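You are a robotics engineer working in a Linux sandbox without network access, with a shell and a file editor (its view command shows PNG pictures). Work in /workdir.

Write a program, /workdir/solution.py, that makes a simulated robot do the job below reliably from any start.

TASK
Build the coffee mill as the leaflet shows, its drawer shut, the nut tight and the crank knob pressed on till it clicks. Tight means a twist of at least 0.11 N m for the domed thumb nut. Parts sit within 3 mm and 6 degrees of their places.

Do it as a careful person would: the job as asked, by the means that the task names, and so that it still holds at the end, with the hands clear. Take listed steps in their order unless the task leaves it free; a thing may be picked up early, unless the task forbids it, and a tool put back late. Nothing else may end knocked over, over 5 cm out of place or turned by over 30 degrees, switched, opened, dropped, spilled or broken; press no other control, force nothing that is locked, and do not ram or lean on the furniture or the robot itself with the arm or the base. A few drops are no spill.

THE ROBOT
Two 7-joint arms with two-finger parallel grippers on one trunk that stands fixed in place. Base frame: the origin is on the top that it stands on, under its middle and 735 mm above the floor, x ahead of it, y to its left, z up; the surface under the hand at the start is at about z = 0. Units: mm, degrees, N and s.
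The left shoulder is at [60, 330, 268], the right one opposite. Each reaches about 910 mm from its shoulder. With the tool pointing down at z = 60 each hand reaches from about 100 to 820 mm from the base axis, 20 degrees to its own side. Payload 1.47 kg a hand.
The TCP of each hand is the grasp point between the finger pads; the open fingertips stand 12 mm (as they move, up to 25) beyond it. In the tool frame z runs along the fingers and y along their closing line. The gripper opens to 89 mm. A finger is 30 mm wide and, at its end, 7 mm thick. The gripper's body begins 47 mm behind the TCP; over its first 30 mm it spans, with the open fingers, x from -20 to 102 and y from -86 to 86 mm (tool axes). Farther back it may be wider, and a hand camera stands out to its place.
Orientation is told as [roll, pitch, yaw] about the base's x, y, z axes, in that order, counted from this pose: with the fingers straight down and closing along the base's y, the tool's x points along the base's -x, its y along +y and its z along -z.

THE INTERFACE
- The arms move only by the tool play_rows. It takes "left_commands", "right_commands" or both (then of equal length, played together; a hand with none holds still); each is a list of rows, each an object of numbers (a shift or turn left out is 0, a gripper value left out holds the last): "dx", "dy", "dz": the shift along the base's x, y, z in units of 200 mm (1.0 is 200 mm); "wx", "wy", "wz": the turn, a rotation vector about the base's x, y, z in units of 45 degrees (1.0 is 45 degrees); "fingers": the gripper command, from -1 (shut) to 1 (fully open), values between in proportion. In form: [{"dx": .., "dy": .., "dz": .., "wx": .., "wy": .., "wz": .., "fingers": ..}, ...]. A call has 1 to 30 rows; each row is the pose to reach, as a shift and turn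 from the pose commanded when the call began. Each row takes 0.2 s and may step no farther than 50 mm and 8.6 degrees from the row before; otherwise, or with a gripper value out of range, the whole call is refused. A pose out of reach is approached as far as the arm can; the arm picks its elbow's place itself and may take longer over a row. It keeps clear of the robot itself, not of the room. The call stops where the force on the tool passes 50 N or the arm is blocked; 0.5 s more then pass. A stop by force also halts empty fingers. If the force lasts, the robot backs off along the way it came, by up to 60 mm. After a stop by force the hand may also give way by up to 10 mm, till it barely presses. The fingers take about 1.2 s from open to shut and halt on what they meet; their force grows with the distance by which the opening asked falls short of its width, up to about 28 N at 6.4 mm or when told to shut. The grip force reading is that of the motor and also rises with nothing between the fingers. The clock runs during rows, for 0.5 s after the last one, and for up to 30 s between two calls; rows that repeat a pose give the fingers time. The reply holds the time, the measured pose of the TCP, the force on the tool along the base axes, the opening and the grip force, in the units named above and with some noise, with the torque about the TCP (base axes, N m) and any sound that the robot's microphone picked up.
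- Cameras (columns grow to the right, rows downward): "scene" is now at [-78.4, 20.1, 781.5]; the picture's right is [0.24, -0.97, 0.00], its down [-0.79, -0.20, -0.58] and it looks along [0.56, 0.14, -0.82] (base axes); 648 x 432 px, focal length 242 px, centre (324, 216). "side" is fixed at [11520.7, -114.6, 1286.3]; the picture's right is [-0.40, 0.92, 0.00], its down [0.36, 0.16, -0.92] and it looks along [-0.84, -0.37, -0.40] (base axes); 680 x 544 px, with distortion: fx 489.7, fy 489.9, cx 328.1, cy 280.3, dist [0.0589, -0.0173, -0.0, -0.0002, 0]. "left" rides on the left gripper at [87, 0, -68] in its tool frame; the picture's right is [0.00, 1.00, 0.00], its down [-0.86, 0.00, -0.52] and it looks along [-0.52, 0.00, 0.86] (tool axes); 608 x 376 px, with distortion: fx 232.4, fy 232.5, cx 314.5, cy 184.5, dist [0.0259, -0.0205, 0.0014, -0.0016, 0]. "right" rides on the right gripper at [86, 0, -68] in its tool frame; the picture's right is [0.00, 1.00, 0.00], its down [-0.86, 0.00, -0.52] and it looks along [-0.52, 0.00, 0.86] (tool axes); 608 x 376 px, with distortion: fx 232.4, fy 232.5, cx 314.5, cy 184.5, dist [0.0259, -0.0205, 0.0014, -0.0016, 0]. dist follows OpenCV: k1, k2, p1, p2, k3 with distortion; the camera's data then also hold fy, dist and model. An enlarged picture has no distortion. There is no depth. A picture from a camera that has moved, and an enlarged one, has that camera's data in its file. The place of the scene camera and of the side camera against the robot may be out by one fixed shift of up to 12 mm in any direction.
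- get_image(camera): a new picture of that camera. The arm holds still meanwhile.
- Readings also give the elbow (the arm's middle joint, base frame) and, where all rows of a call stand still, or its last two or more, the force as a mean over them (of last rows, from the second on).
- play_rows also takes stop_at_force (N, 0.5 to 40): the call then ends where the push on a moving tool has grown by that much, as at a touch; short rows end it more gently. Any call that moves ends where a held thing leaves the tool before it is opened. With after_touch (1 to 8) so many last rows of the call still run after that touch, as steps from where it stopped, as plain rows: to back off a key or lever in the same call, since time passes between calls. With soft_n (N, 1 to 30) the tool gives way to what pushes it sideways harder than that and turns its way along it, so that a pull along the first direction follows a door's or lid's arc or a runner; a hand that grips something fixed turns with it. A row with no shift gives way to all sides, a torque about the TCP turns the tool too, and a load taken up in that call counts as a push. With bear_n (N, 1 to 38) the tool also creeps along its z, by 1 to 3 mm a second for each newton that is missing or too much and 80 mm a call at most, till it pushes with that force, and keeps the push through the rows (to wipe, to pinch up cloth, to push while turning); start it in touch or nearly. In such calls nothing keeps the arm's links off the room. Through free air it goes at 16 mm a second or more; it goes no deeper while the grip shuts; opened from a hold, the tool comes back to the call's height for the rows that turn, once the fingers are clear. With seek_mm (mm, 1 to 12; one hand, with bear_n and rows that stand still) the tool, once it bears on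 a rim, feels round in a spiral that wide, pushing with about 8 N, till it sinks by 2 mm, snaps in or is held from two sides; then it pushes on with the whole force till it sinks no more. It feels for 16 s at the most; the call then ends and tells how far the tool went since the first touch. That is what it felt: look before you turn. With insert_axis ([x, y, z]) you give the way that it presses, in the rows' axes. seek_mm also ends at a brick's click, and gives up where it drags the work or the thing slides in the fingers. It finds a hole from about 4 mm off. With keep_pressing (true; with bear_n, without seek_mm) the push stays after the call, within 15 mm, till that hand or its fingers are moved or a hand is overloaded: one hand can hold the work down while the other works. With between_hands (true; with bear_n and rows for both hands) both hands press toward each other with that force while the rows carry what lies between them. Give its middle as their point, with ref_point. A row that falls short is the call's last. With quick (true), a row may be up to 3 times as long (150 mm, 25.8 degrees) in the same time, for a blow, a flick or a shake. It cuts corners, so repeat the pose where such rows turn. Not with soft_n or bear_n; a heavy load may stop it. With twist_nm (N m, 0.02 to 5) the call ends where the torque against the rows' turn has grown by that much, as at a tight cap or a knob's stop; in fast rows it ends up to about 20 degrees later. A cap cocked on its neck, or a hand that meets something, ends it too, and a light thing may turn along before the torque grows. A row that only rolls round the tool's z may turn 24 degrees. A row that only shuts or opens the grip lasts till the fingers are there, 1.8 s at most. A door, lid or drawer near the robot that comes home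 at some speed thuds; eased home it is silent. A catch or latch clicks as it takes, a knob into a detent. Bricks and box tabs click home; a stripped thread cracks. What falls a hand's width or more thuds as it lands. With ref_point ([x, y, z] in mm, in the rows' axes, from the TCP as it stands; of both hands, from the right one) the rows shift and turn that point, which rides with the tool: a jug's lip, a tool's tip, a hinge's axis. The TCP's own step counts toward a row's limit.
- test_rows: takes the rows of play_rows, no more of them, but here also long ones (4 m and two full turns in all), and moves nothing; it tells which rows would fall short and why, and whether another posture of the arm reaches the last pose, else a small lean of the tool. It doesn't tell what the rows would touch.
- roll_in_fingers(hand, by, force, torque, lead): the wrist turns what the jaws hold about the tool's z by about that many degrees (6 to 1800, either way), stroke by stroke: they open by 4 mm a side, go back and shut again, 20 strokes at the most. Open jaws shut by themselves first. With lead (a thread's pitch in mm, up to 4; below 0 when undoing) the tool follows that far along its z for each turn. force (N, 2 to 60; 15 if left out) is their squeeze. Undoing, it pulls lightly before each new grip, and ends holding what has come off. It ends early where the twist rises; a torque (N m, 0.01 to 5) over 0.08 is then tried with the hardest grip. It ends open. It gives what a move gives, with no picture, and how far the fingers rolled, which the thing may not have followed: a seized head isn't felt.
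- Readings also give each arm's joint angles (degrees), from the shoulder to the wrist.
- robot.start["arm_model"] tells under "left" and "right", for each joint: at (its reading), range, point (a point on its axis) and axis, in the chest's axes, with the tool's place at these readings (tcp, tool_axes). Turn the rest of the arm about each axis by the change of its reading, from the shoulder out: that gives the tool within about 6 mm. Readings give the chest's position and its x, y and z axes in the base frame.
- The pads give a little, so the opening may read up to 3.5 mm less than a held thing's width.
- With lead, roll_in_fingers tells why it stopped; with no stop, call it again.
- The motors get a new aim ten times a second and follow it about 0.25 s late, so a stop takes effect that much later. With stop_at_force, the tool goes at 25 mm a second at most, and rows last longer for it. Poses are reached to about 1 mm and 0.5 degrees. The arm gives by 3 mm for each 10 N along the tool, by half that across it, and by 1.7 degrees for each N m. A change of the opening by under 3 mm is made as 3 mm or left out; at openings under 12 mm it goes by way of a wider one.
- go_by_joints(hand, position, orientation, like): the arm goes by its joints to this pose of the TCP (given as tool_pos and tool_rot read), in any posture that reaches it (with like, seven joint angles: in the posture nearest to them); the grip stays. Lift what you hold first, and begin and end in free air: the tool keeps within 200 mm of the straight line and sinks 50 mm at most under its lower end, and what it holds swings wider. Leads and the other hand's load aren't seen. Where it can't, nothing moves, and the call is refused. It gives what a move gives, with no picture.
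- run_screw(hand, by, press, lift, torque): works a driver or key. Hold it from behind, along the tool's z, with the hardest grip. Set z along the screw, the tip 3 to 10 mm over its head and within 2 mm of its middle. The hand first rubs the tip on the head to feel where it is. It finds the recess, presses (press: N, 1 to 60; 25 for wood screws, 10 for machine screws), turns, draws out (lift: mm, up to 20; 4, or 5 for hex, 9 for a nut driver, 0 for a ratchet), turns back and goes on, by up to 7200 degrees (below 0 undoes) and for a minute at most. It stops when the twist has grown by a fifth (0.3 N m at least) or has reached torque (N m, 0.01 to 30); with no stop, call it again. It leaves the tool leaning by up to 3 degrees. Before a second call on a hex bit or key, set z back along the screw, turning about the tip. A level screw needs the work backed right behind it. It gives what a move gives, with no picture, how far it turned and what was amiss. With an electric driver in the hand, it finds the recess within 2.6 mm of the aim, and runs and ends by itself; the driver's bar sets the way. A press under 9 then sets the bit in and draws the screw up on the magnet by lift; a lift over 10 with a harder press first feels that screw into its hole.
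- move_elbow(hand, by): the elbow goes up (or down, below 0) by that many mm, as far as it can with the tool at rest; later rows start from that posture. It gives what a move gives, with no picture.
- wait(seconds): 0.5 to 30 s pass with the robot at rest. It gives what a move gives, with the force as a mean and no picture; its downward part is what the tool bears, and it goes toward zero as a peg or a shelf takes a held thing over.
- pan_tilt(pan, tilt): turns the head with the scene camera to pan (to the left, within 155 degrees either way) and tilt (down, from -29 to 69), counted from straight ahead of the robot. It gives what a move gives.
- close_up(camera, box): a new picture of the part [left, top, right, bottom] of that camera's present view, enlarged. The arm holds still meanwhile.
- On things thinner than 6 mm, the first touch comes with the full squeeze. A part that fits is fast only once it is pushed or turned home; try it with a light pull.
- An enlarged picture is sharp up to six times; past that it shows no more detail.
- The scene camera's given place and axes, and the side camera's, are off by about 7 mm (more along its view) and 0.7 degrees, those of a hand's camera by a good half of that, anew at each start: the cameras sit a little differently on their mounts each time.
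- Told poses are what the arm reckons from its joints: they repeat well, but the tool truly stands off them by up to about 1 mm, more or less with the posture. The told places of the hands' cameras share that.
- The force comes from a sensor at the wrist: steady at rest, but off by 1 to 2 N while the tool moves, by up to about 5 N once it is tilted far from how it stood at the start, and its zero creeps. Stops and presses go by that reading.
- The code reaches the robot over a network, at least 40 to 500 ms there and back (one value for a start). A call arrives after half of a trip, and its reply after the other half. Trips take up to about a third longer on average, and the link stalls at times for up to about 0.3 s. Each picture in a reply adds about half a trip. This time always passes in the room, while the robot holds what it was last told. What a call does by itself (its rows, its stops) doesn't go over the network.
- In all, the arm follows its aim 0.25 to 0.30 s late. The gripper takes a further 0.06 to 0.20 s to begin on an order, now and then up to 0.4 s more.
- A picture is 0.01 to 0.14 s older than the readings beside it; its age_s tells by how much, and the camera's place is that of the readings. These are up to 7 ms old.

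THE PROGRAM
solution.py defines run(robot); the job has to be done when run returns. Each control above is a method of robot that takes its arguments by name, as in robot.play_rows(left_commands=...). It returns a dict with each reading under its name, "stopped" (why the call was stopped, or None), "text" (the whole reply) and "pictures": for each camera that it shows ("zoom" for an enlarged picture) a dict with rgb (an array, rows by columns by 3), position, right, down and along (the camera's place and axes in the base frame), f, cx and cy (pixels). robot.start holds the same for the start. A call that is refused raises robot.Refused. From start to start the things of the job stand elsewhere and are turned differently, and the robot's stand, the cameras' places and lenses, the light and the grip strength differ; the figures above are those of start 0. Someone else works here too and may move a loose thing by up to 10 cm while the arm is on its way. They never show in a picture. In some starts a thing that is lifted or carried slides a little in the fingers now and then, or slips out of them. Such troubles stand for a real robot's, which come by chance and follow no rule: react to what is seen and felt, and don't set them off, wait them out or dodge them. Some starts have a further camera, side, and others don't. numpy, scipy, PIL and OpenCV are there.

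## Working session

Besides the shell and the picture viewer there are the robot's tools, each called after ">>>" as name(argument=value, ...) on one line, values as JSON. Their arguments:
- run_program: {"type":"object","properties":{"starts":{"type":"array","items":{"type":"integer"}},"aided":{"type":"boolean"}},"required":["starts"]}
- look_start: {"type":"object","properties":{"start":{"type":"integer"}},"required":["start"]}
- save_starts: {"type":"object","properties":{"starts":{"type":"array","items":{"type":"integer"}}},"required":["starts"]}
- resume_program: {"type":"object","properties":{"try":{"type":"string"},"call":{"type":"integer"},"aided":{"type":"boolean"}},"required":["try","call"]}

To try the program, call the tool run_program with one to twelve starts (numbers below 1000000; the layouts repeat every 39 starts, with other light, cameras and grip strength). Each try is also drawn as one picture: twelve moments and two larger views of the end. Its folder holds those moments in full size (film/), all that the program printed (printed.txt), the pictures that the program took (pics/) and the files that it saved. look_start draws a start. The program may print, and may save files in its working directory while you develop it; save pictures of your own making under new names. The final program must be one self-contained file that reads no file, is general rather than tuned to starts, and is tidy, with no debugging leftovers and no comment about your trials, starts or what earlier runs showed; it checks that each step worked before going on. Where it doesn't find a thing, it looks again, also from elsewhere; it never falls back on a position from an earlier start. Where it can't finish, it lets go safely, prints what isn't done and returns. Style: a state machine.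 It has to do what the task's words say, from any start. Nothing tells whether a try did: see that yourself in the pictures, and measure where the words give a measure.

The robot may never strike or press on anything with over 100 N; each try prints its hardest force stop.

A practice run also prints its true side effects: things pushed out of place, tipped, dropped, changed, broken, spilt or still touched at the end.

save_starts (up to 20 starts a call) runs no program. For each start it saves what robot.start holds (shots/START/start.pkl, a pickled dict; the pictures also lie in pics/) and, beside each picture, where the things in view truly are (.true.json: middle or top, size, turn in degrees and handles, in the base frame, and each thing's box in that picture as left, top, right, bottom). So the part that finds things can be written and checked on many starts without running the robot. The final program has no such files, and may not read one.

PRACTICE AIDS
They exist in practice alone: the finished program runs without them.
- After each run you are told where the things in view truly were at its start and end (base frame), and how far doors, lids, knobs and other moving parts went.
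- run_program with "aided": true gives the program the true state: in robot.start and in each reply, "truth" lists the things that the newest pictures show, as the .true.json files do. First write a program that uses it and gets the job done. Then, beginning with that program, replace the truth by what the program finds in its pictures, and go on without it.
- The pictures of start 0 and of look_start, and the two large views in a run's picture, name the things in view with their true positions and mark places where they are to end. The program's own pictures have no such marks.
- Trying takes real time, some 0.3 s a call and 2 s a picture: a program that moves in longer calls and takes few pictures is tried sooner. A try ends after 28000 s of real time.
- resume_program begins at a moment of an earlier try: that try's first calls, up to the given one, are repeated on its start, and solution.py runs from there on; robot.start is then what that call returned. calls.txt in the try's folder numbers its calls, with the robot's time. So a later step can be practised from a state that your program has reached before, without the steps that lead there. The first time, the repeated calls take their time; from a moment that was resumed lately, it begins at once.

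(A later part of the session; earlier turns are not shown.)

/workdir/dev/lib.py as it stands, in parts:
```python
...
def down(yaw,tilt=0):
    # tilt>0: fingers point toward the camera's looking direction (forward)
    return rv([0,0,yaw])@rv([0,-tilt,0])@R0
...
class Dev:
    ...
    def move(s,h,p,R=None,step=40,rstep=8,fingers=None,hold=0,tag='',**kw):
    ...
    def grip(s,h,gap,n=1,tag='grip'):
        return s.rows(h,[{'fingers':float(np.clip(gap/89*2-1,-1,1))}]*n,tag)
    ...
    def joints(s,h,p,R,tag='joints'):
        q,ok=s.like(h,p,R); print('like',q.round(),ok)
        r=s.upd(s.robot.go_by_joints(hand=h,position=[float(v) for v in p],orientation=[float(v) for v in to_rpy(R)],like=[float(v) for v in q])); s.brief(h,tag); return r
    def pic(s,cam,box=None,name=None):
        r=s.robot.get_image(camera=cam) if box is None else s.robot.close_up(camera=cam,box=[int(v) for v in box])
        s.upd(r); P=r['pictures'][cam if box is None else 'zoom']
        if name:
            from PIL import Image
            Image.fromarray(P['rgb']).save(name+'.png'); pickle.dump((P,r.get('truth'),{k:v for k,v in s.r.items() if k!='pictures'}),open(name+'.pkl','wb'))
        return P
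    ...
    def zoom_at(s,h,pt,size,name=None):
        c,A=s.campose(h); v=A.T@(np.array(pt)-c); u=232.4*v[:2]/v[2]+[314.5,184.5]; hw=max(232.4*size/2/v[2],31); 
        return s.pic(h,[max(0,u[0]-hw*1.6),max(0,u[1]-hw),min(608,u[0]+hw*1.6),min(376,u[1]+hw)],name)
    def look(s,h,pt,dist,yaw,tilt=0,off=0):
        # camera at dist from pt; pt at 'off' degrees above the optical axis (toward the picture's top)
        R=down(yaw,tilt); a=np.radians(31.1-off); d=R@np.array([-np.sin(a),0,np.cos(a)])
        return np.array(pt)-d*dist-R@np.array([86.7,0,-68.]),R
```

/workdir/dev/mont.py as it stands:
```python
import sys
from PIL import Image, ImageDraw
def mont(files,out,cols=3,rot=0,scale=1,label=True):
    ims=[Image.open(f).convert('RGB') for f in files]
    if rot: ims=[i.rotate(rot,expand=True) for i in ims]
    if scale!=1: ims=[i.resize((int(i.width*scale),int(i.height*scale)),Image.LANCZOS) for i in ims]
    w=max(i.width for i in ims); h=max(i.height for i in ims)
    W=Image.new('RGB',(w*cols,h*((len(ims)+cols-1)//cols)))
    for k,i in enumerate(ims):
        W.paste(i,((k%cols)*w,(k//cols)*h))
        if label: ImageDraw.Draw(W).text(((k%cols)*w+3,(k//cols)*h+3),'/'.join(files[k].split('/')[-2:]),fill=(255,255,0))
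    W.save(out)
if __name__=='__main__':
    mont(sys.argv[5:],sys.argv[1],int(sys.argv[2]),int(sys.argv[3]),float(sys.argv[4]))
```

View /tmp/a.png

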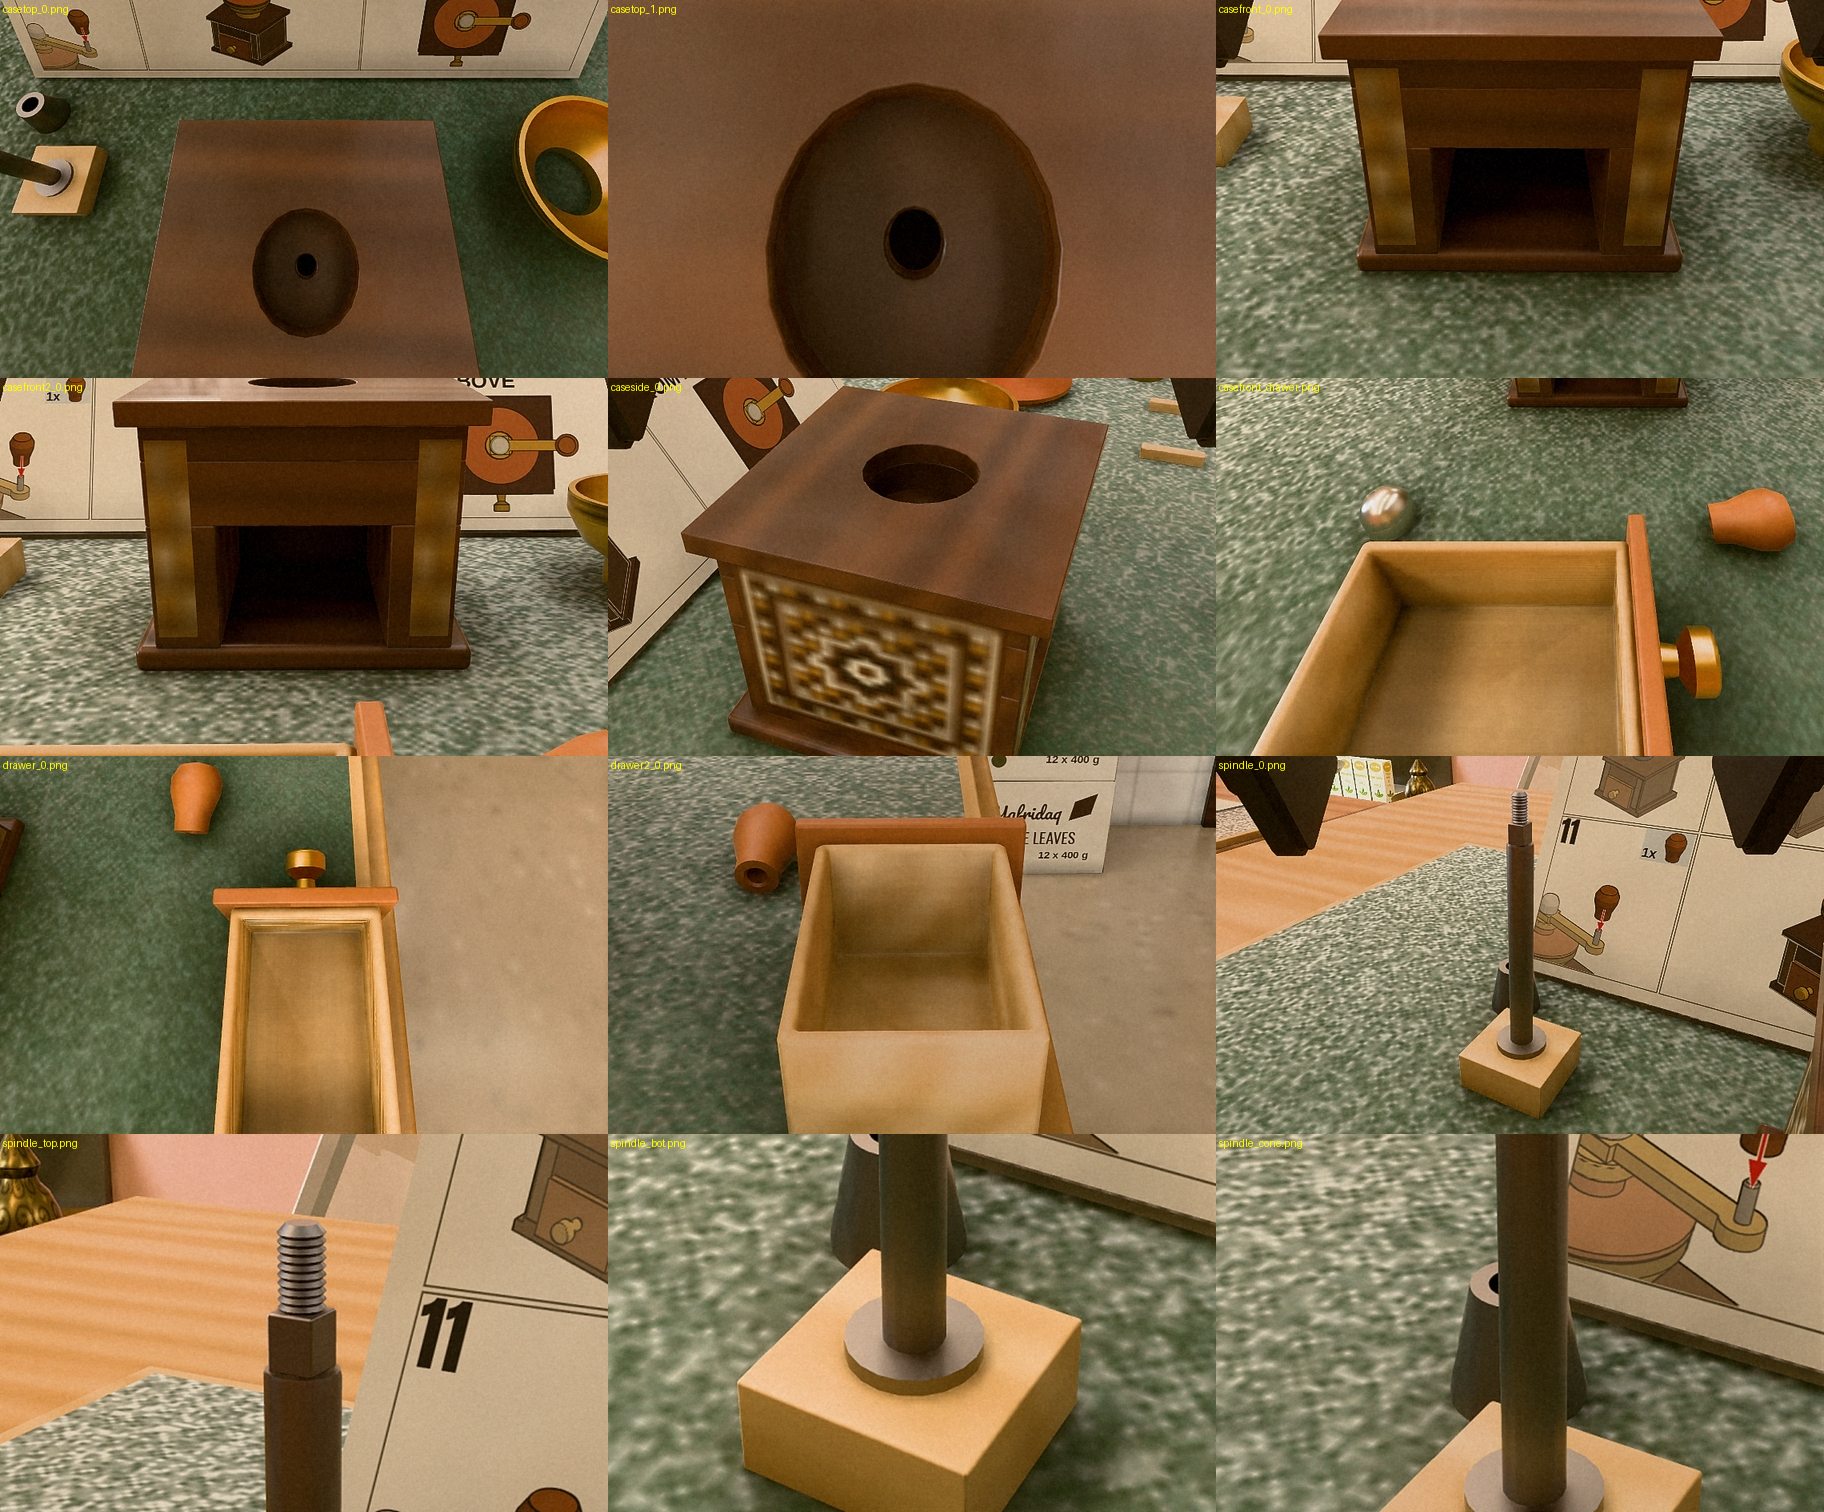

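View /tmp/b.png

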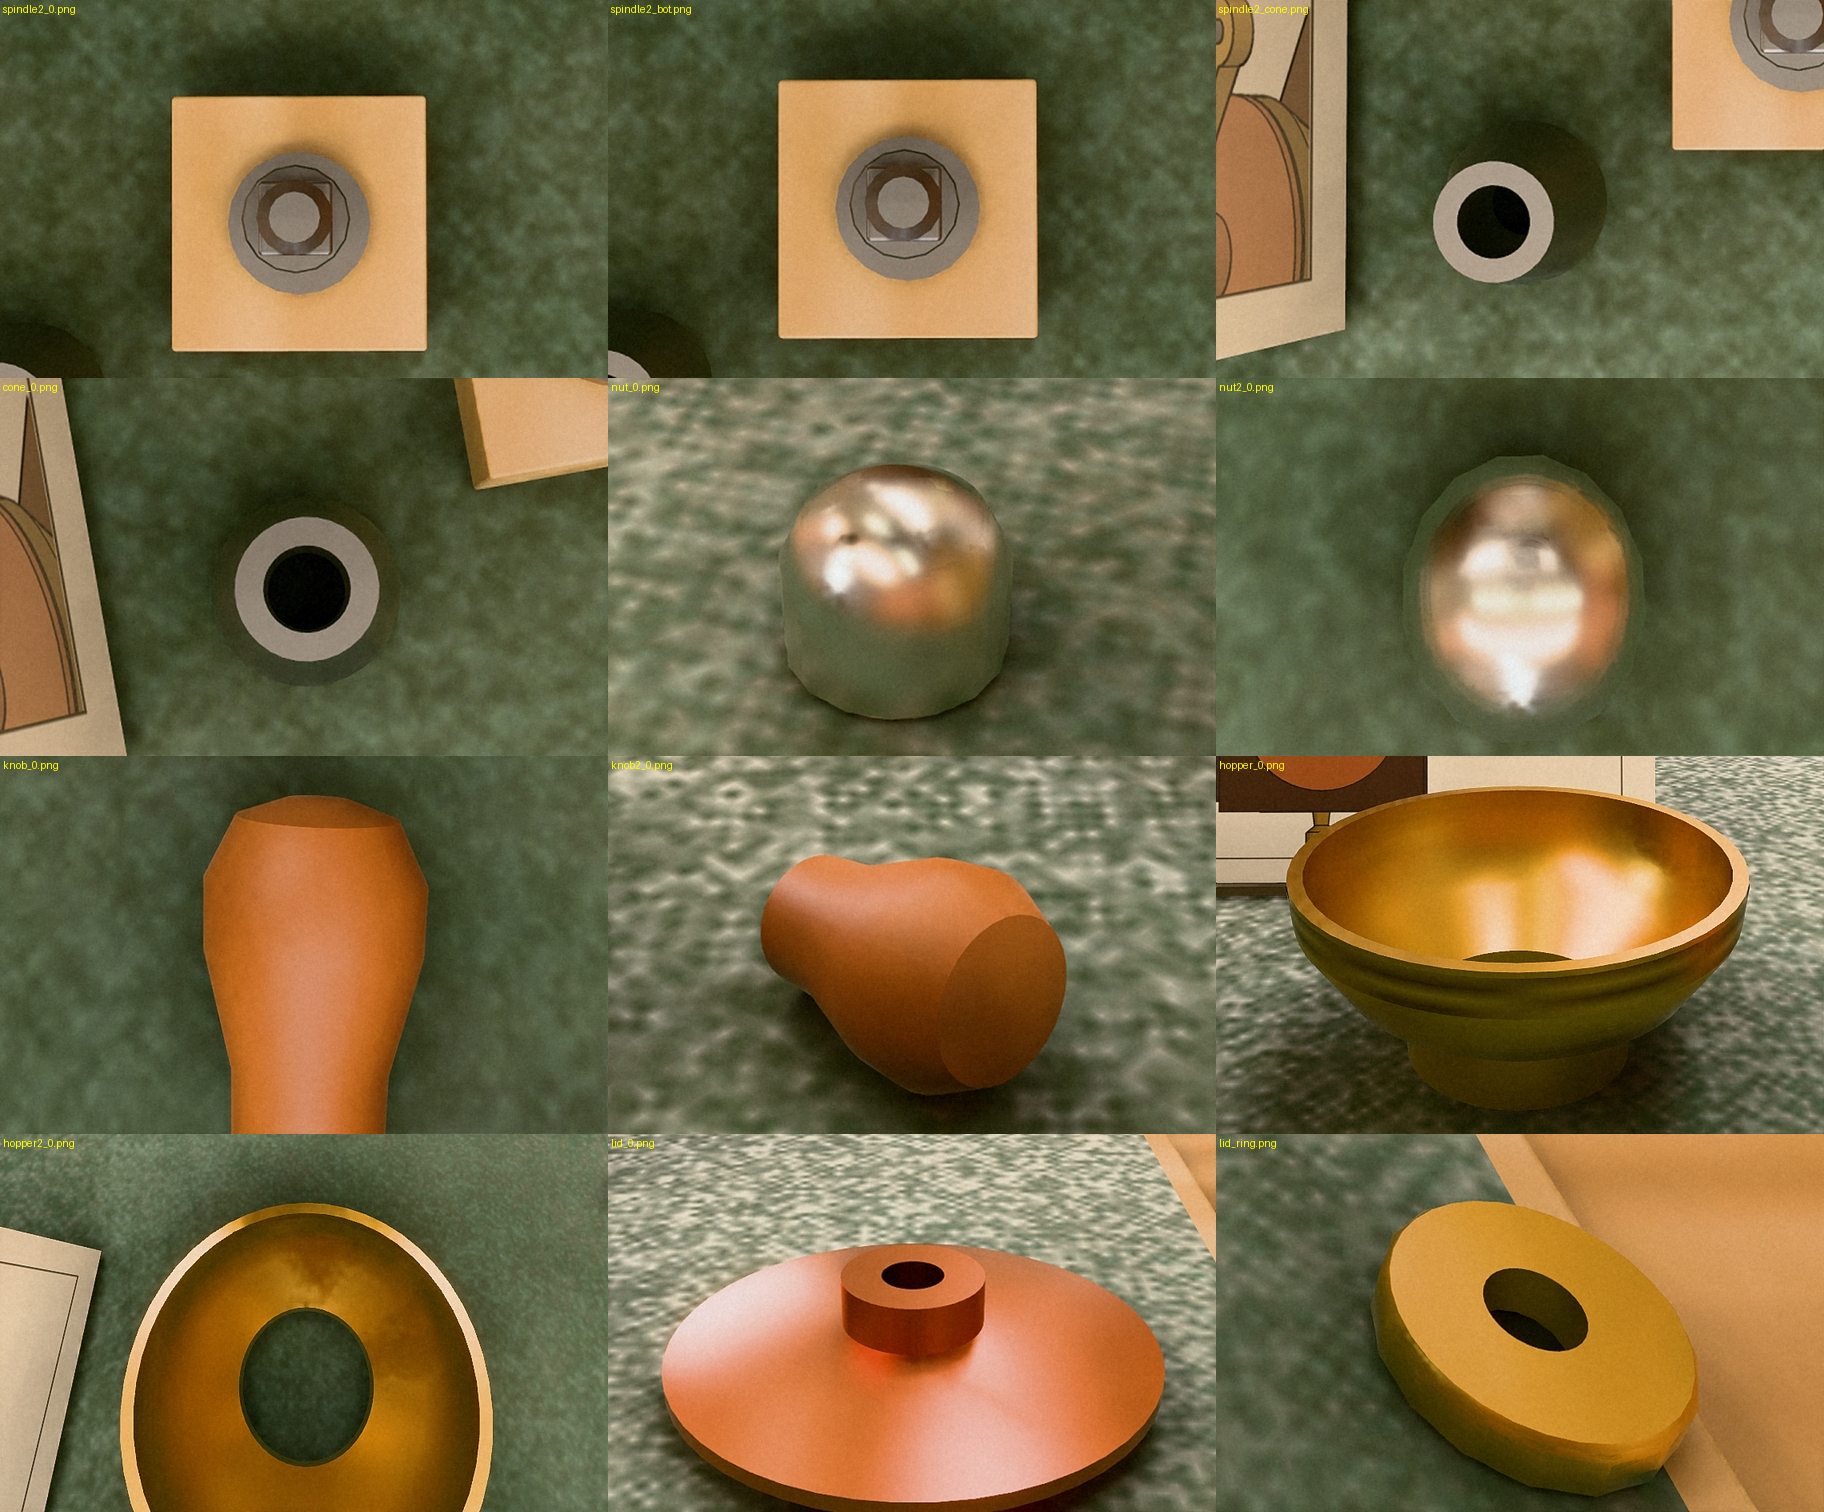

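View /tmp/c.png

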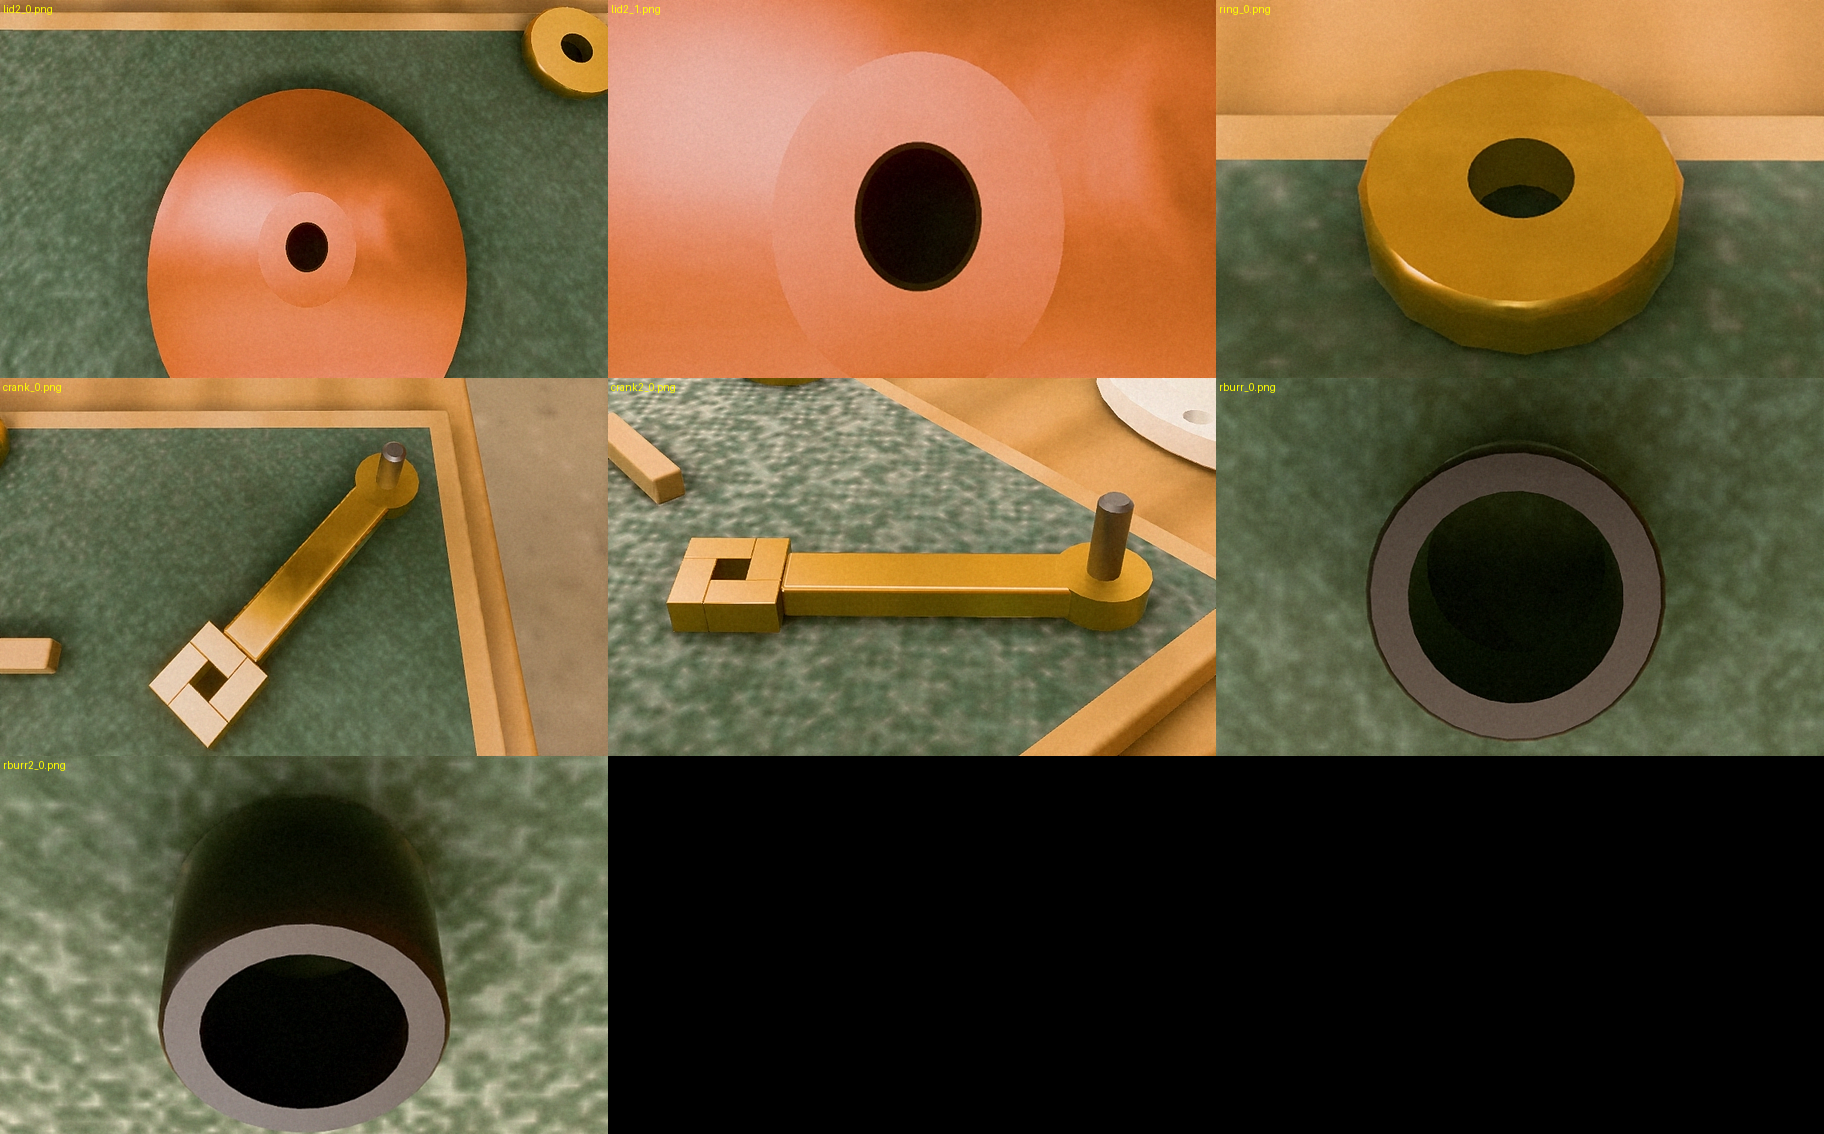

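```bash
cd /workdir; ls -la --time-style=full-iso runs/006_start0 | head -8; ls -la --time-style=full-iso runs/006_start0/*.pkl | awk '{print $7}' | sort | sed -n '1p;$p'; pip list 2>/dev/null | head -50
cat > solution.py <<'E'
import sys; sys.path.insert(0,'/workdir/dev')
from lib import *
def run(robot):
    D=Dev(robot)
    # right hand is shown to the left camera
    D.move('left',[400,400,400]); D.move('right',[400,-300,450])
    D.joints('right',[330,-60,400],down(180))
    tgt=np.array([330,-60,430])
    p,R=D.look('left',tgt,300,-90,75,16); print(p)
    D.joints('left',p,R)
    D.pic('left',name='full')
    for yaw in (180,270,90):
        if yaw==90: D.move('right',[330,-60,400],down(180))
        D.move('right',[330,-60,400],down(yaw))
        for g in ((89,60,40,26,10,0) if yaw==270 else (89,26)):
            D.grip('right',g)
            D.zoom_at('left',[330,-60,460],230,f'y{yaw}_g{g}_w')
            D.zoom_at('left',[330,-60,405],85,f'y{yaw}_g{g}')
    for g in (89,60,40,26,10,0):
        D.grip('right',g); D.pic('right',name=f'own{g}')
E
```

```text
total 33388
drwxr-xr-x 4 agent agent    4096 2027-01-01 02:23:41.632664096 +0000 .
drwxr-xr-x 6 agent agent    4096 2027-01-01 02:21:16.216657145 +0000 ..
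-rw-r--r-- 1 agent agent    2023 1970-01-01 00:00:00.000000000 +0000 calls.txt
-rw-r--r-- 1 agent agent  695225 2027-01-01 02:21:39.825412656 +0000 casefront2_0.pkl
-rw-r--r-- 1 agent agent  381373 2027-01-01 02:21:39.820658273 +0000 casefront2_0.png
-rw-r--r-- 1 agent agent  695222 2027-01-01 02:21:34.753814459 +0000 casefront_0.pkl
-rw-r--r-- 1 agent agent  373085 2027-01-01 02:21:34.748658031 +0000 casefront_0.png
02:21:29.627745011
02:23:34.210918344
```

>>> run_program(starts=[0], aided=true)

```text
start 0: the program ran to its end; ended at 74 s after 51 calls; force stops 0; side effects: none; picture: runs/007_start0/film.png
truly, at the start (base frame, mm): grounds drawer middle [578.0, 355.0, 34.0], turned -90.0 degrees; mill spindle middle [715.0, 108.0, 73.0], turned 180.0 degrees; cone burr middle [745.0, 62.0, 22.0], turned -176.0 degrees; ring burr middle [863.0, 302.0, 24.0], turned -93.0 degrees; bean hopper middle [385.0, 108.0, 31.0], turned 180.0 degrees; copper hopper lid middle [244.0, 122.0, 21.0], turned -94.0 degrees; setting ring middle [183.0, 219.0, 13.0], turned 13.0 degrees; mill crank middle [228.0, 336.0, 22.0], turned 139.0 degrees; domed thumb nut middle [657.0, 290.0, 19.0], turned 46.0 degrees; wooden crank knob middle [484.0, 296.0, 21.0], turned -92.0 degrees; coffee mill leaflet middle [555.0, -63.0, 142.0], turned 180.0 degrees; inlaid mill case middle [555.0, 152.0, 58.0], turned 180.0 degrees; coffee mill board middle [555.0, 108.0, 14.0], turned 180.0 degrees
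truly, at the end (base frame, mm): grounds drawer middle [578.0, 355.0, 34.0], turned -90.0 degrees; mill spindle middle [715.0, 108.0, 73.0], turned 180.0 degrees; cone burr middle [745.0, 62.0, 22.0], turned -176.0 degrees; ring burr middle [863.0, 302.0, 24.0], turned -93.0 degrees; bean hopper middle [385.0, 108.0, 31.0], turned 180.0 degrees; copper hopper lid middle [244.0, 122.0, 21.0], turned -94.0 degrees; setting ring middle [183.0, 219.0, 13.0], turned 13.0 degrees; mill crank middle [228.0, 336.0, 22.0], turned 139.0 degrees; wooden crank knob middle [484.0, 296.0, 21.0], turned -92.0 degrees; coffee mill leaflet middle [555.0, -63.0, 142.0], turned 180.0 degrees
02, 0.0, 0.0] gap 60.1 gf 0.0 q [52.9, -17.3, -6.3, 106.1, -1.8, 90.9, -43.1] stop None []
grip t 35.0 right [329.5, -59.9, 400.2] [0.0, 0.2, -90.1] F [0.1, -0.2, 0.0] M [0.03, 0.01, 0.0] gap 40.2 gf 0.1 q [52.9, -17.3, -6.3, 106.1, -1.8, 90.9, -43.1] stop None []
grip t 38.0 right [329.5, -60.0, 400.2] [0.0, 0.2, -90.1] F [0.2, 0.1, 0.1] M [-0.02, 0.03, 0.0] gap 26.1 gf 0.1 q [52.9, -17.3, -6.3, 106.1, -1.8, 90.9, -43.1] stop None []
grip t 41.0 right [329.5, -60.0, 400.2] [0.0, 0.2, -90.1] F [0.2, 0.0, 0.2] M [-0.01, 0.03, 0.0] gap 9.8 gf 0.1 q [52.9, -17.3, -6.3, 106.1, -1.8, 90.9, -43.1] stop None []
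grip t 44.1 right [329.5, -60.0, 400.1] [0.0, 0.2, -90.1] F [0.0, -0.1, 0.0] M [0.01, -0.01, 0.0] gap 0.0 gf 22.3 q [52.9, -17.3, -6.3, 106.2, -1.8, 90.9, -43.1] stop None []
 t 49.0 right [330.1, -59.9, 400.9] [0.4, 0.1, -179.9] F [0.0, 0.0, 0.0] M [0.0, 0.0, 0.0] gap 0.0 gf 22.1 q [42.0, -16.7, 2.6, 105.6, 0.4, 91.4, 44.4] stop None []
 t 52.4 right [329.6, -60.2, 399.7] [-0.1, 0.1, 90.1] F [0.3, 0.1, 0.0] M [-0.03, 0.06, 0.0] gap 0.0 gf 23.4 q [31.1, -17.5, 11.2, 106.2, 3.2, 91.0, 131.7] stop None []
grip t 54.7 right [329.7, -60.2, 399.6] [-0.1, 0.1, 90.3] F [0.0, 0.0, -0.1] M [-0.01, 0.01, 0.0] gap 88.9 gf 0.0 q [31.1, -17.5, 11.2, 106.2, 3.2, 91.0, 131.6] stop None []
grip t 58.2 right [329.7, -60.2, 399.5] [-0.1, 0.1, 90.3] F [0.1, -0.2, 0.0] M [0.03, 0.02, 0.01] gap 25.7 gf 0.0 q [31.1, -17.5, 11.2, 106.2, 3.2, 91.0, 131.6] stop None []
grip t 61.6 right [329.7, -60.2, 399.5] [-0.1, 0.1, 90.3] F [0.1, 0.0, 0.0] M [0.0, 0.02, 0.0] gap 88.9 gf 0.1 q [31.1, -17.5, 11.2, 106.2, 3.2, 91.0, 131.6] stop None []
grip t 64.0 right [329.7, -60.2, 399.5] [-0.1, 0.1, 90.3] F [0.3, 0.0, 0.2] M [0.0, 0.05, 0.0] gap 60.1 gf 0.1 q [31.1, -17.5, 11.2, 106.2, 3.2, 91.0, 131.6] stop None []
grip t 66.4 right [329.7, -60.2, 399.4] [-0.1, 0.1, 90.3] F [0.3, 0.0, 0.0] M [0.0, 0.04, 0.01] gap 40.2 gf 0.0 q [31.1, -17.5, 11.2, 106.2, 3.2, 91.0, 131.6] stop None []
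grip t 68.7 right [329.7, -60.3, 399.4] [-0.1, 0.1, 90.3] F [0.2, -0.1, 0.3] M [0.02, 0.02, 0.01] gap 26.1 gf 0.1 q [31.1, -17.5, 11.2, 106.2, 3.2, 91.0, 131.6] stop None []
grip t 70.9 right [329.6, -60.2, 399.4] [-0.1, 0.1, 90.3] F [0.3, 0.0, 0.1] M [0.0, 0.04, 0.0] gap 10.1 gf 0.1 q [31.1, -17.5, 11.2, 106.2, 3.2, 91.0, 131.6] stop None []
grip t 72.9 right [329.6, -60.2, 399.3] [-0.1, 0.1, 90.3] F [0.0, -0.3, 0.0] M [0.05, 0.0, 0.0] gap 0.0 gf 22.3 q [31.1, -17.5, 11.2, 106.2, 3.2, 90.9, 131.6] stop None []
```

```bash
cd /workdir/runs/007_start0; python3 /workdir/dev/mont.py /tmp/a.png 3 180 1 y180_g89_w.png y180_g26_w.png y180_g26.png y270_g89_w.png y270_g26_w.png y270_g26.png y90_g89_w.png y90_g26_w.png y90_g26.png own89.png own26.png own0.png; python3 -c "import torch" ; python3 -c "import numba"; python3 -c "import matplotlib"; python3 -c "import sklearn"; which gcc g++
```

```text
Traceback (most recent call last):
  File "<string>", line 1, in <module>
    import torch
ModuleNotFoundError: No module named 'torch'
Traceback (most recent call last):
  File "<string>", line 1, in <module>
    import numba
ModuleNotFoundError: No module named 'numba'
Traceback (most recent call last):
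  File "<string>", line 1, in <module>
    import matplotlib
ModuleNotFoundError: No module named 'matplotlib'
Traceback (most recent call last):
  File "<string>", line 1, in <module>
    import sklearn
ModuleNotFoundError: No module named 'sklearn'
which: no gcc in (/usr/local/sbin:/usr/local/bin:/usr/sbin:/usr/bin:/sbin:/bin)
which: no g++ in (/usr/local/sbin:/usr/local/bin:/usr/sbin:/usr/bin:/sbin:/bin)
```

View /tmp/a.png

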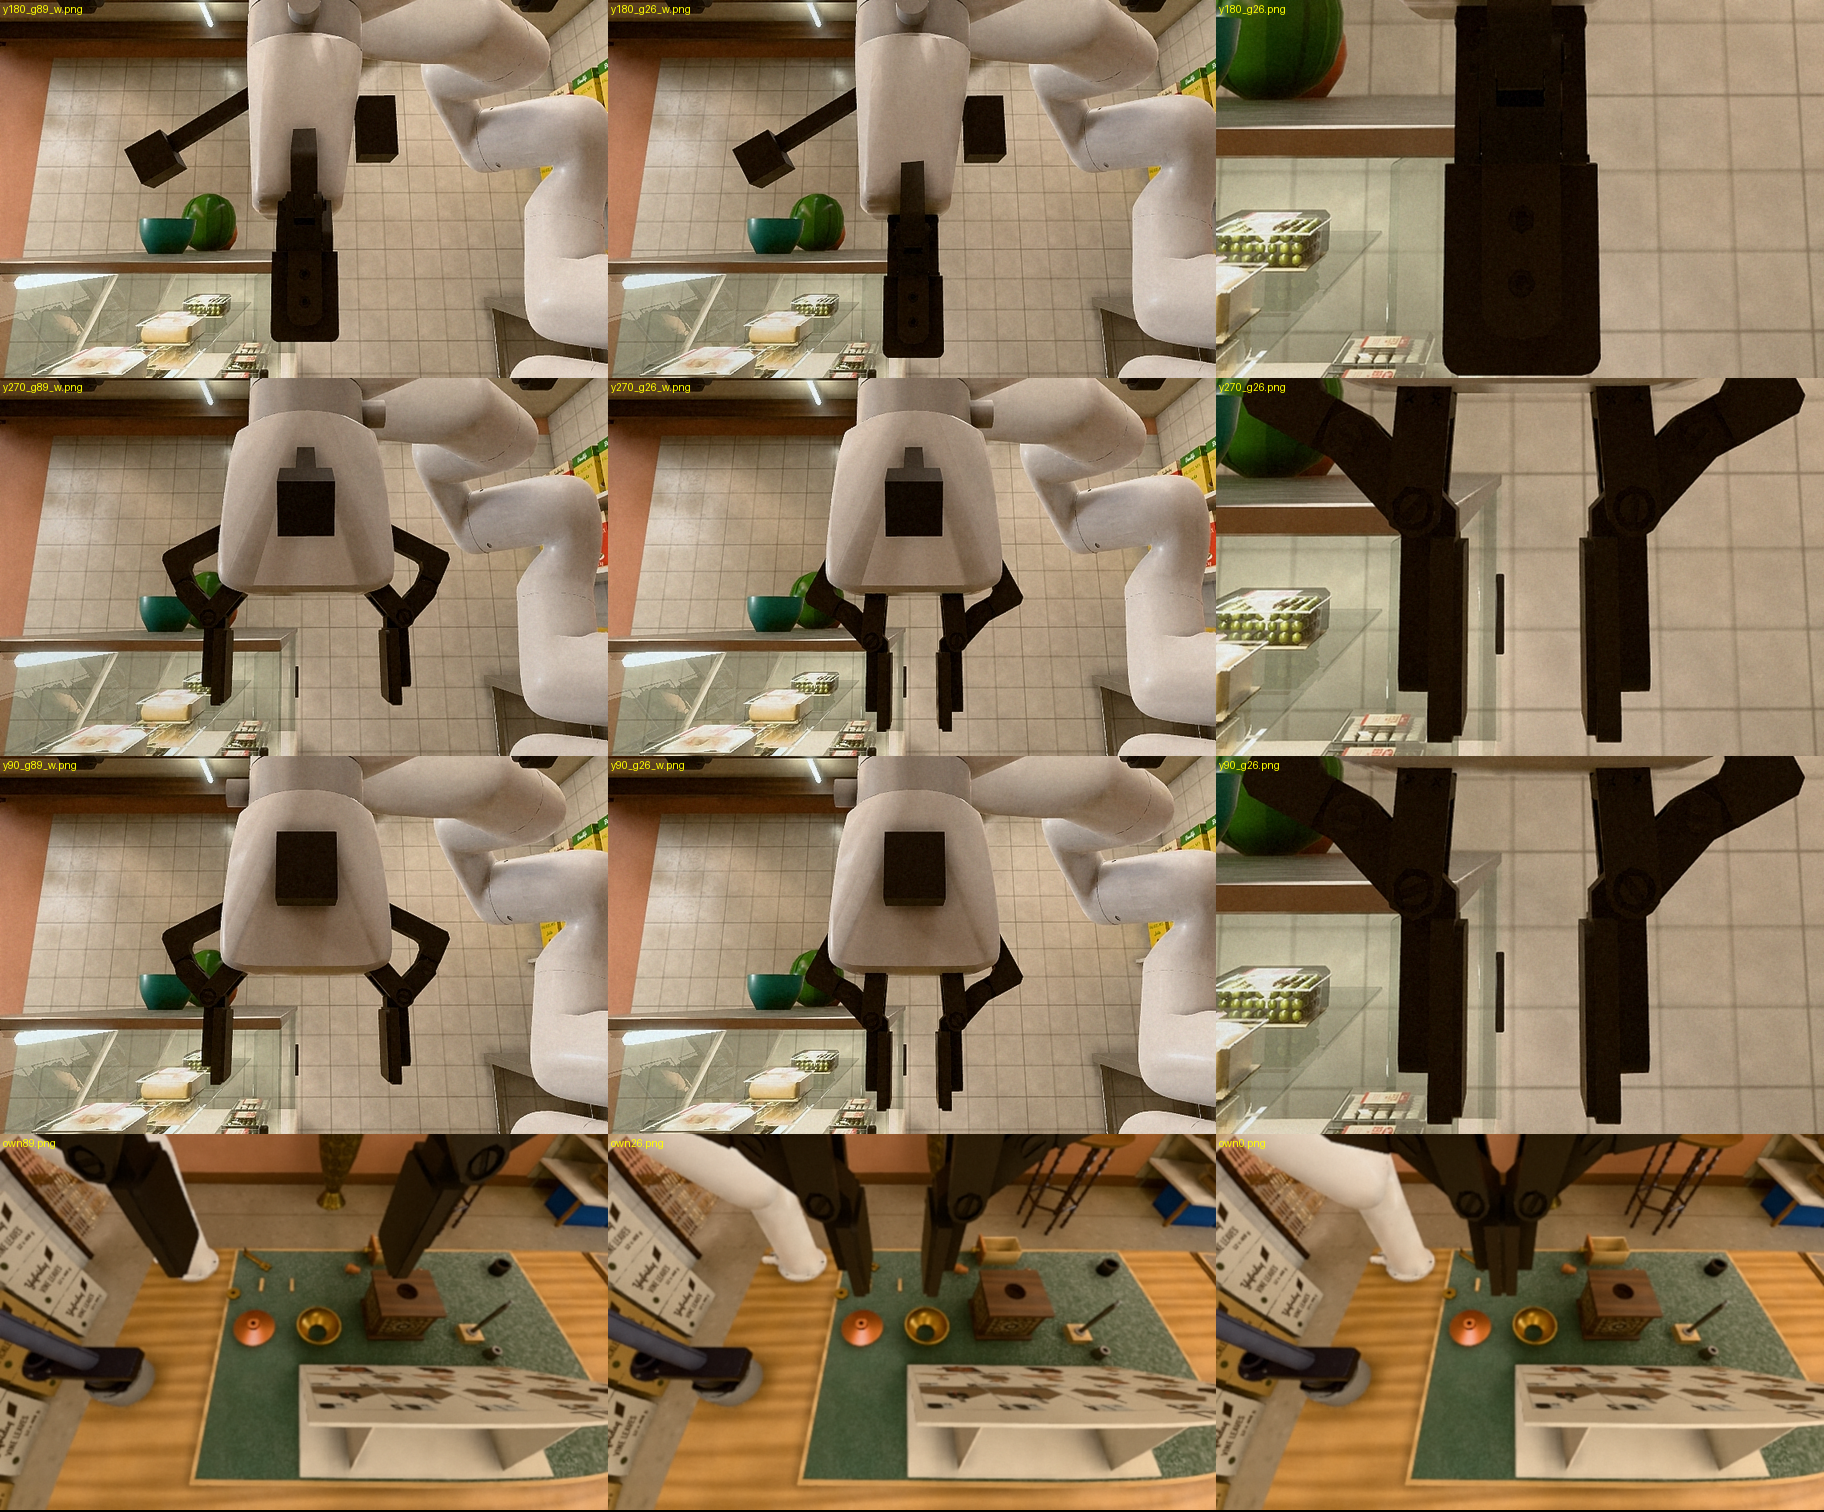

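```bash
cd /workdir; cat > dev/vis0.py <<'E'
import numpy as np, cv2, pickle
from scipy.spatial.transform import Rotation as Rot
from scipy import ndimage as ndi
def rv(v): return Rot.from_rotvec(v,degrees=True).as_matrix()
def box(x0,x1,y0,y1,z0,z1):
    V=np.array([[x,y,z] for z in(z0,z1) for y in(y0,y1) for x in(x0,x1)],float)
    return V,np.array([[0,2,3,1],[4,5,7,6],[0,1,5,4],[2,6,7,3],[0,4,6,2],[1,3,7,5]])
def lathe(prof,n=32,at=(0,0)):
    a=np.arange(n)*2*np.pi/n
    V=np.array([[at[0]+max(r,1e-3)*np.cos(t),at[1]+max(r,1e-3)*np.sin(t),z] for r,z in prof for t in a])
    m=len(prof); closed=prof[0][0]>0
    return V,np.array([[i*n+j,i*n+(j+1)%n,(i+1)%m*n+(j+1)%n,(i+1)%m*n+j] for i in range(m if closed else m-1) for j in range(n)])
def join(ps):
    o=np.cumsum([0]+[len(p[0]) for p in ps])
    return np.vstack([p[0] for p in ps]),np.vstack([p[1]+k for p,k in zip(ps,o)])
class Mesh:
    def __init__(s,ps,step=2.5):
        s.V,s.Q=join(ps); V,Q=s.V,s.Q
        N=np.cross(V[Q[:,2]]-V[Q[:,0]],V[Q[:,3]]-V[Q[:,1]]); s.N=N/np.linalg.norm(N,axis=1)[:,None]
        E={}
        for f,q in enumerate(Q):
            for a,b in zip(q,np.roll(q,-1)): E.setdefault((min(a,b),max(a,b)),[]).append(f)
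        S=[]
        for (a,b),fs in E.items():
            L=np.linalg.norm(V[a]-V[b])
            if len(fs)==2 and L>0.05:
                n=int(np.ceil(L/step))
                S+=[(a,b,fs[0],fs[1],(i+.5)/n) for i in range(n)]
        S=np.array(S); s.a,s.b,s.f,s.g=S[:,:4].astype(int).T; s.t=S[:,4:]
        s.P=s.pts(V); T=V[s.b]-V[s.a]; s.T=T/np.linalg.norm(T,axis=1)[:,None]
        s.crease=(s.N[s.f]*s.N[s.g]).sum(1)<0.8
        s.tri=V[np.vstack([Q[:,[0,1,2]],Q[:,[0,2,3]]])]
    def pts(s,V): return V[s.a]*(1-s.t)+V[s.b]*s.t
    def blocked(s,eye,P,slack=0.4):
        A=s.tri-eye; D=P-eye
        det=np.einsum('ij,ij->i',A[:,0],np.cross(A[:,1],A[:,2])); A=A[det<-1e-6]; det=det[det<-1e-6]
        w=[np.cross(A[:,(k+1)%3],A[:,(k+2)%3])/det[:,None]@D.T for k in range(3)]
        return ((w[0]>=0)&(w[1]>=0)&(w[2]>=0)&(w[0]+w[1]+w[2]>1+slack/np.linalg.norm(D,axis=1))).any(0)
    def contour(s,eye):
        d=eye-s.P; f=(d*s.N[s.f]).sum(1)>0; g=(d*s.N[s.g]).sum(1)>0
        i=np.flatnonzero((f!=g)|(s.crease&f&g))
        return i[~s.blocked(eye,s.P[i])]
class Pic:
    def __init__(s,P):
        s.rgb=P['rgb']; s.c0=np.array(P['position']); A=np.array([P['right'],P['down'],P['along']]).T; u,_,v=np.linalg.svd(A); s.A0=u@v
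        s.f=P['f']; s.cc=np.array([P['cx'],P['cy']]); s.img=cv2.GaussianBlur(np.sqrt(s.rgb.astype(np.float32)+4),(0,0),0.8)
    def cam(s,d): return s.c0+s.A0@d[:3],s.A0@rv(d[3:6])
    def proj(s,X,d):
        c,A=s.cam(d); v=(X-c)@A
        return s.f*v[...,:2]/v[...,2:]+s.cc-0.5
def load(f): return Pic(pickle.load(open(f+'.pkl','rb'))[0])
def profile(pic,uv,n,rng,along=2):
    t=np.arange(-rng-1,rng+2,dtype=np.float32); tg=np.c_[-n[:,1],n[:,0]]
    acc=0
    for k in range(-along,along+1):
        q=(uv+tg*k*1.5)[:,None,:]+n[:,None,:]*t[None,:,None]
        acc=acc+cv2.remap(pic.img,q[...,0].astype(np.float32),q[...,1].astype(np.float32),cv2.INTER_LINEAR,borderMode=cv2.BORDER_REPLICATE)
    acc=acc/(2*along+1)
    return np.linalg.norm(acc[:,2:]-acc[:,:-2],axis=2)
def draw(pic,items,d,scale=2,rot=True):
    im=cv2.resize(pic.rgb,None,fx=scale,fy=scale,interpolation=cv2.INTER_CUBIC)
    im=(255*(im/255.)**0.7).astype(np.uint8)
    c,_=pic.cam(d)
    for m,R,t in items:
        i=m.contour(R.T@(c-t)); uv=pic.proj(m.P[i]@R.T+t,d)
        for u in uv: cv2.circle(im,tuple(np.round(((u+.5)*scale-.5)*16).astype(int).tolist()),16,(0,255,255),-1,cv2.LINE_AA,4)
    return im[::-1,::-1].copy() if rot else im
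def save(ims,f,cols=2):
    h=max(i.shape[0] for i in ims); w=max(i.shape[1] for i in ims); W=np.zeros((h*((len(ims)+cols-1)//cols),w*cols,3),np.uint8)
    for k,i in enumerate(ims): W[k//cols*h:k//cols*h+i.shape[0],k%cols*w:k%cols*w+i.shape[1]]=i
    cv2.imwrite(f,W[...,::-1])
def bundle(par,free,objs,rngs=(14,10,6,4,3,3),verbose=True,prior=None):
    """objs: list of (builder(par)->pieces, pose(par)->(R,t), pics). par['cam0..5']"""
    par=dict(par); cam=lambda p:np.array([p[f'cam{i}'] for i in range(6)])
    p0=dict(par)
    for rng in rngs:
        Js=[];es=[];ws=[]
        for build,pose,pics in objs:
            m=Mesh(build(par),1.5); R,t=pose(par)
            alts=[]
            for k in free:
                q=dict(par); q[k]+=0.01; Rq,tq=pose(q); alts.append((m.pts(join(build(q))[0])@Rq.T+tq,cam(q)))
            for pic in pics:
                c,_=pic.cam(cam(par)); i=m.contour(R.T@(c-t)); X=m.P[i]@R.T+t
                uv=pic.proj(X,cam(par)); tg=pic.proj(X+0.1*m.T[i]@R.T,cam(par))-uv; tg/=np.linalg.norm(tg,axis=1)[:,None]+1e-9; n=np.c_[tg[:,1],-tg[:,0]]
                ok=(uv>8).all(1)&(uv<np.array(pic.rgb.shape[1::-1])-8).all(1)
                i,uv,n=i[ok],uv[ok],n[ok]
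                if not len(i): continue
                g=profile(pic,uv,n,rng); tt=np.arange(-rng,rng+1)
                pk=np.zeros_like(g); pk[:,1:-1]=np.where((g[:,1:-1]>=g[:,2:])&(g[:,1:-1]>g[:,:-2]),g[:,1:-1],0)
                j=(np.minimum(pk,2.5)*np.exp(-.5*(tt/(rng*.7))**2)).argmax(1).clip(1,2*rng-1); r=np.arange(len(j))
                a,b,cc=g[r,j-1],g[r,j],g[r,j+1]; e=tt[j]+np.clip(.5*(a-cc)/(a-2*b+cc-1e-9),-1,1)
                w=np.clip((pk[r,j]-.3)/1.2,0,1)
                J=np.array([((pic.proj(Xq[i],dq)-uv)*n).sum(1)/0.01 for Xq,dq in alts]).T
                Js.append(J);es.append(e);ws.append(w/np.sqrt(max(1,len(i)/150)))
        J=np.vstack(Js);e=np.concatenate(es);w=np.concatenate(ws); x=np.zeros(len(free))
        pr=np.array([(prior or {}).get(k,0.3) for k in free]); off=np.array([par[k]-p0[k] for k in free])
        for it in range(8):
            ww=w/(1+((e-J@x)/(rng/4))**2)
            H=J.T@(J*ww[:,None])+np.diag(pr); x=np.linalg.solve(H,J.T@(ww*e)-pr*off)
        for k,v in zip(free,x): par[k]+=v
    if verbose:
        sd=np.sqrt(np.diag(np.linalg.inv(H)))
        print('res',np.median(np.abs(e-J@x)[w>.5]).round(2),', '.join(f'{k}={par[k]:.2f}({s:.2f})' for k,s in zip(free,sd)))
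    return par
E
cat > dev/meas1.py <<'E'
from vis0 import *
d='/workdir/runs/006_start0/'
L=lambda *n:[load(d+k) for k in n]
par={f'cam{i}':0. for i in range(6)}
par.update(cx=555,cy=149,cyaw=180,tw=62,td=56,tt=8,H=98,bw=62,bd=56,bd2=56,bt=8,ww=56,wd=50,ow=30,oz=50,rr=20.7,rd=12,hr=4.3)
def case(p):
    return [box(-p['bw'],p['bw'],-p['bd'],p['bd2'],0,p['bt']),box(-p['ww'],-p['ow'],-p['wd'],p['wd'],p['bt'],p['oz']),box(p['ow'],p['ww'],-p['wd'],p['wd'],p['bt'],p['oz']),box(-p['ww'],p['ww'],-p['wd'],p['wd'],p['oz'],p['H']-p['tt']),
      box(-p['tw'],p['tw'],-p['td'],p['td'],p['H']-p['tt'],p['H']),lathe([(p['rr'],p['H']),(p['rr']+.1,p['H']),(p['rr']+.1,p['H']+.01),(p['rr'],p['H']+.01)])]
cpose=lambda p:(rv([0,0,p['cyaw']]),np.array([p['cx'],p['cy'],9]))
pics=L('casetop_0','casefront_0','casefront2_0','caseside_0')
if __name__=='__main__':
    save([draw(p,[(Mesh(case(par)),*cpose(par))],np.zeros(6),1.5) for p in pics],'/tmp/a.png')
E
cd dev; python3 meas1.py
```

```text
(no output)
```

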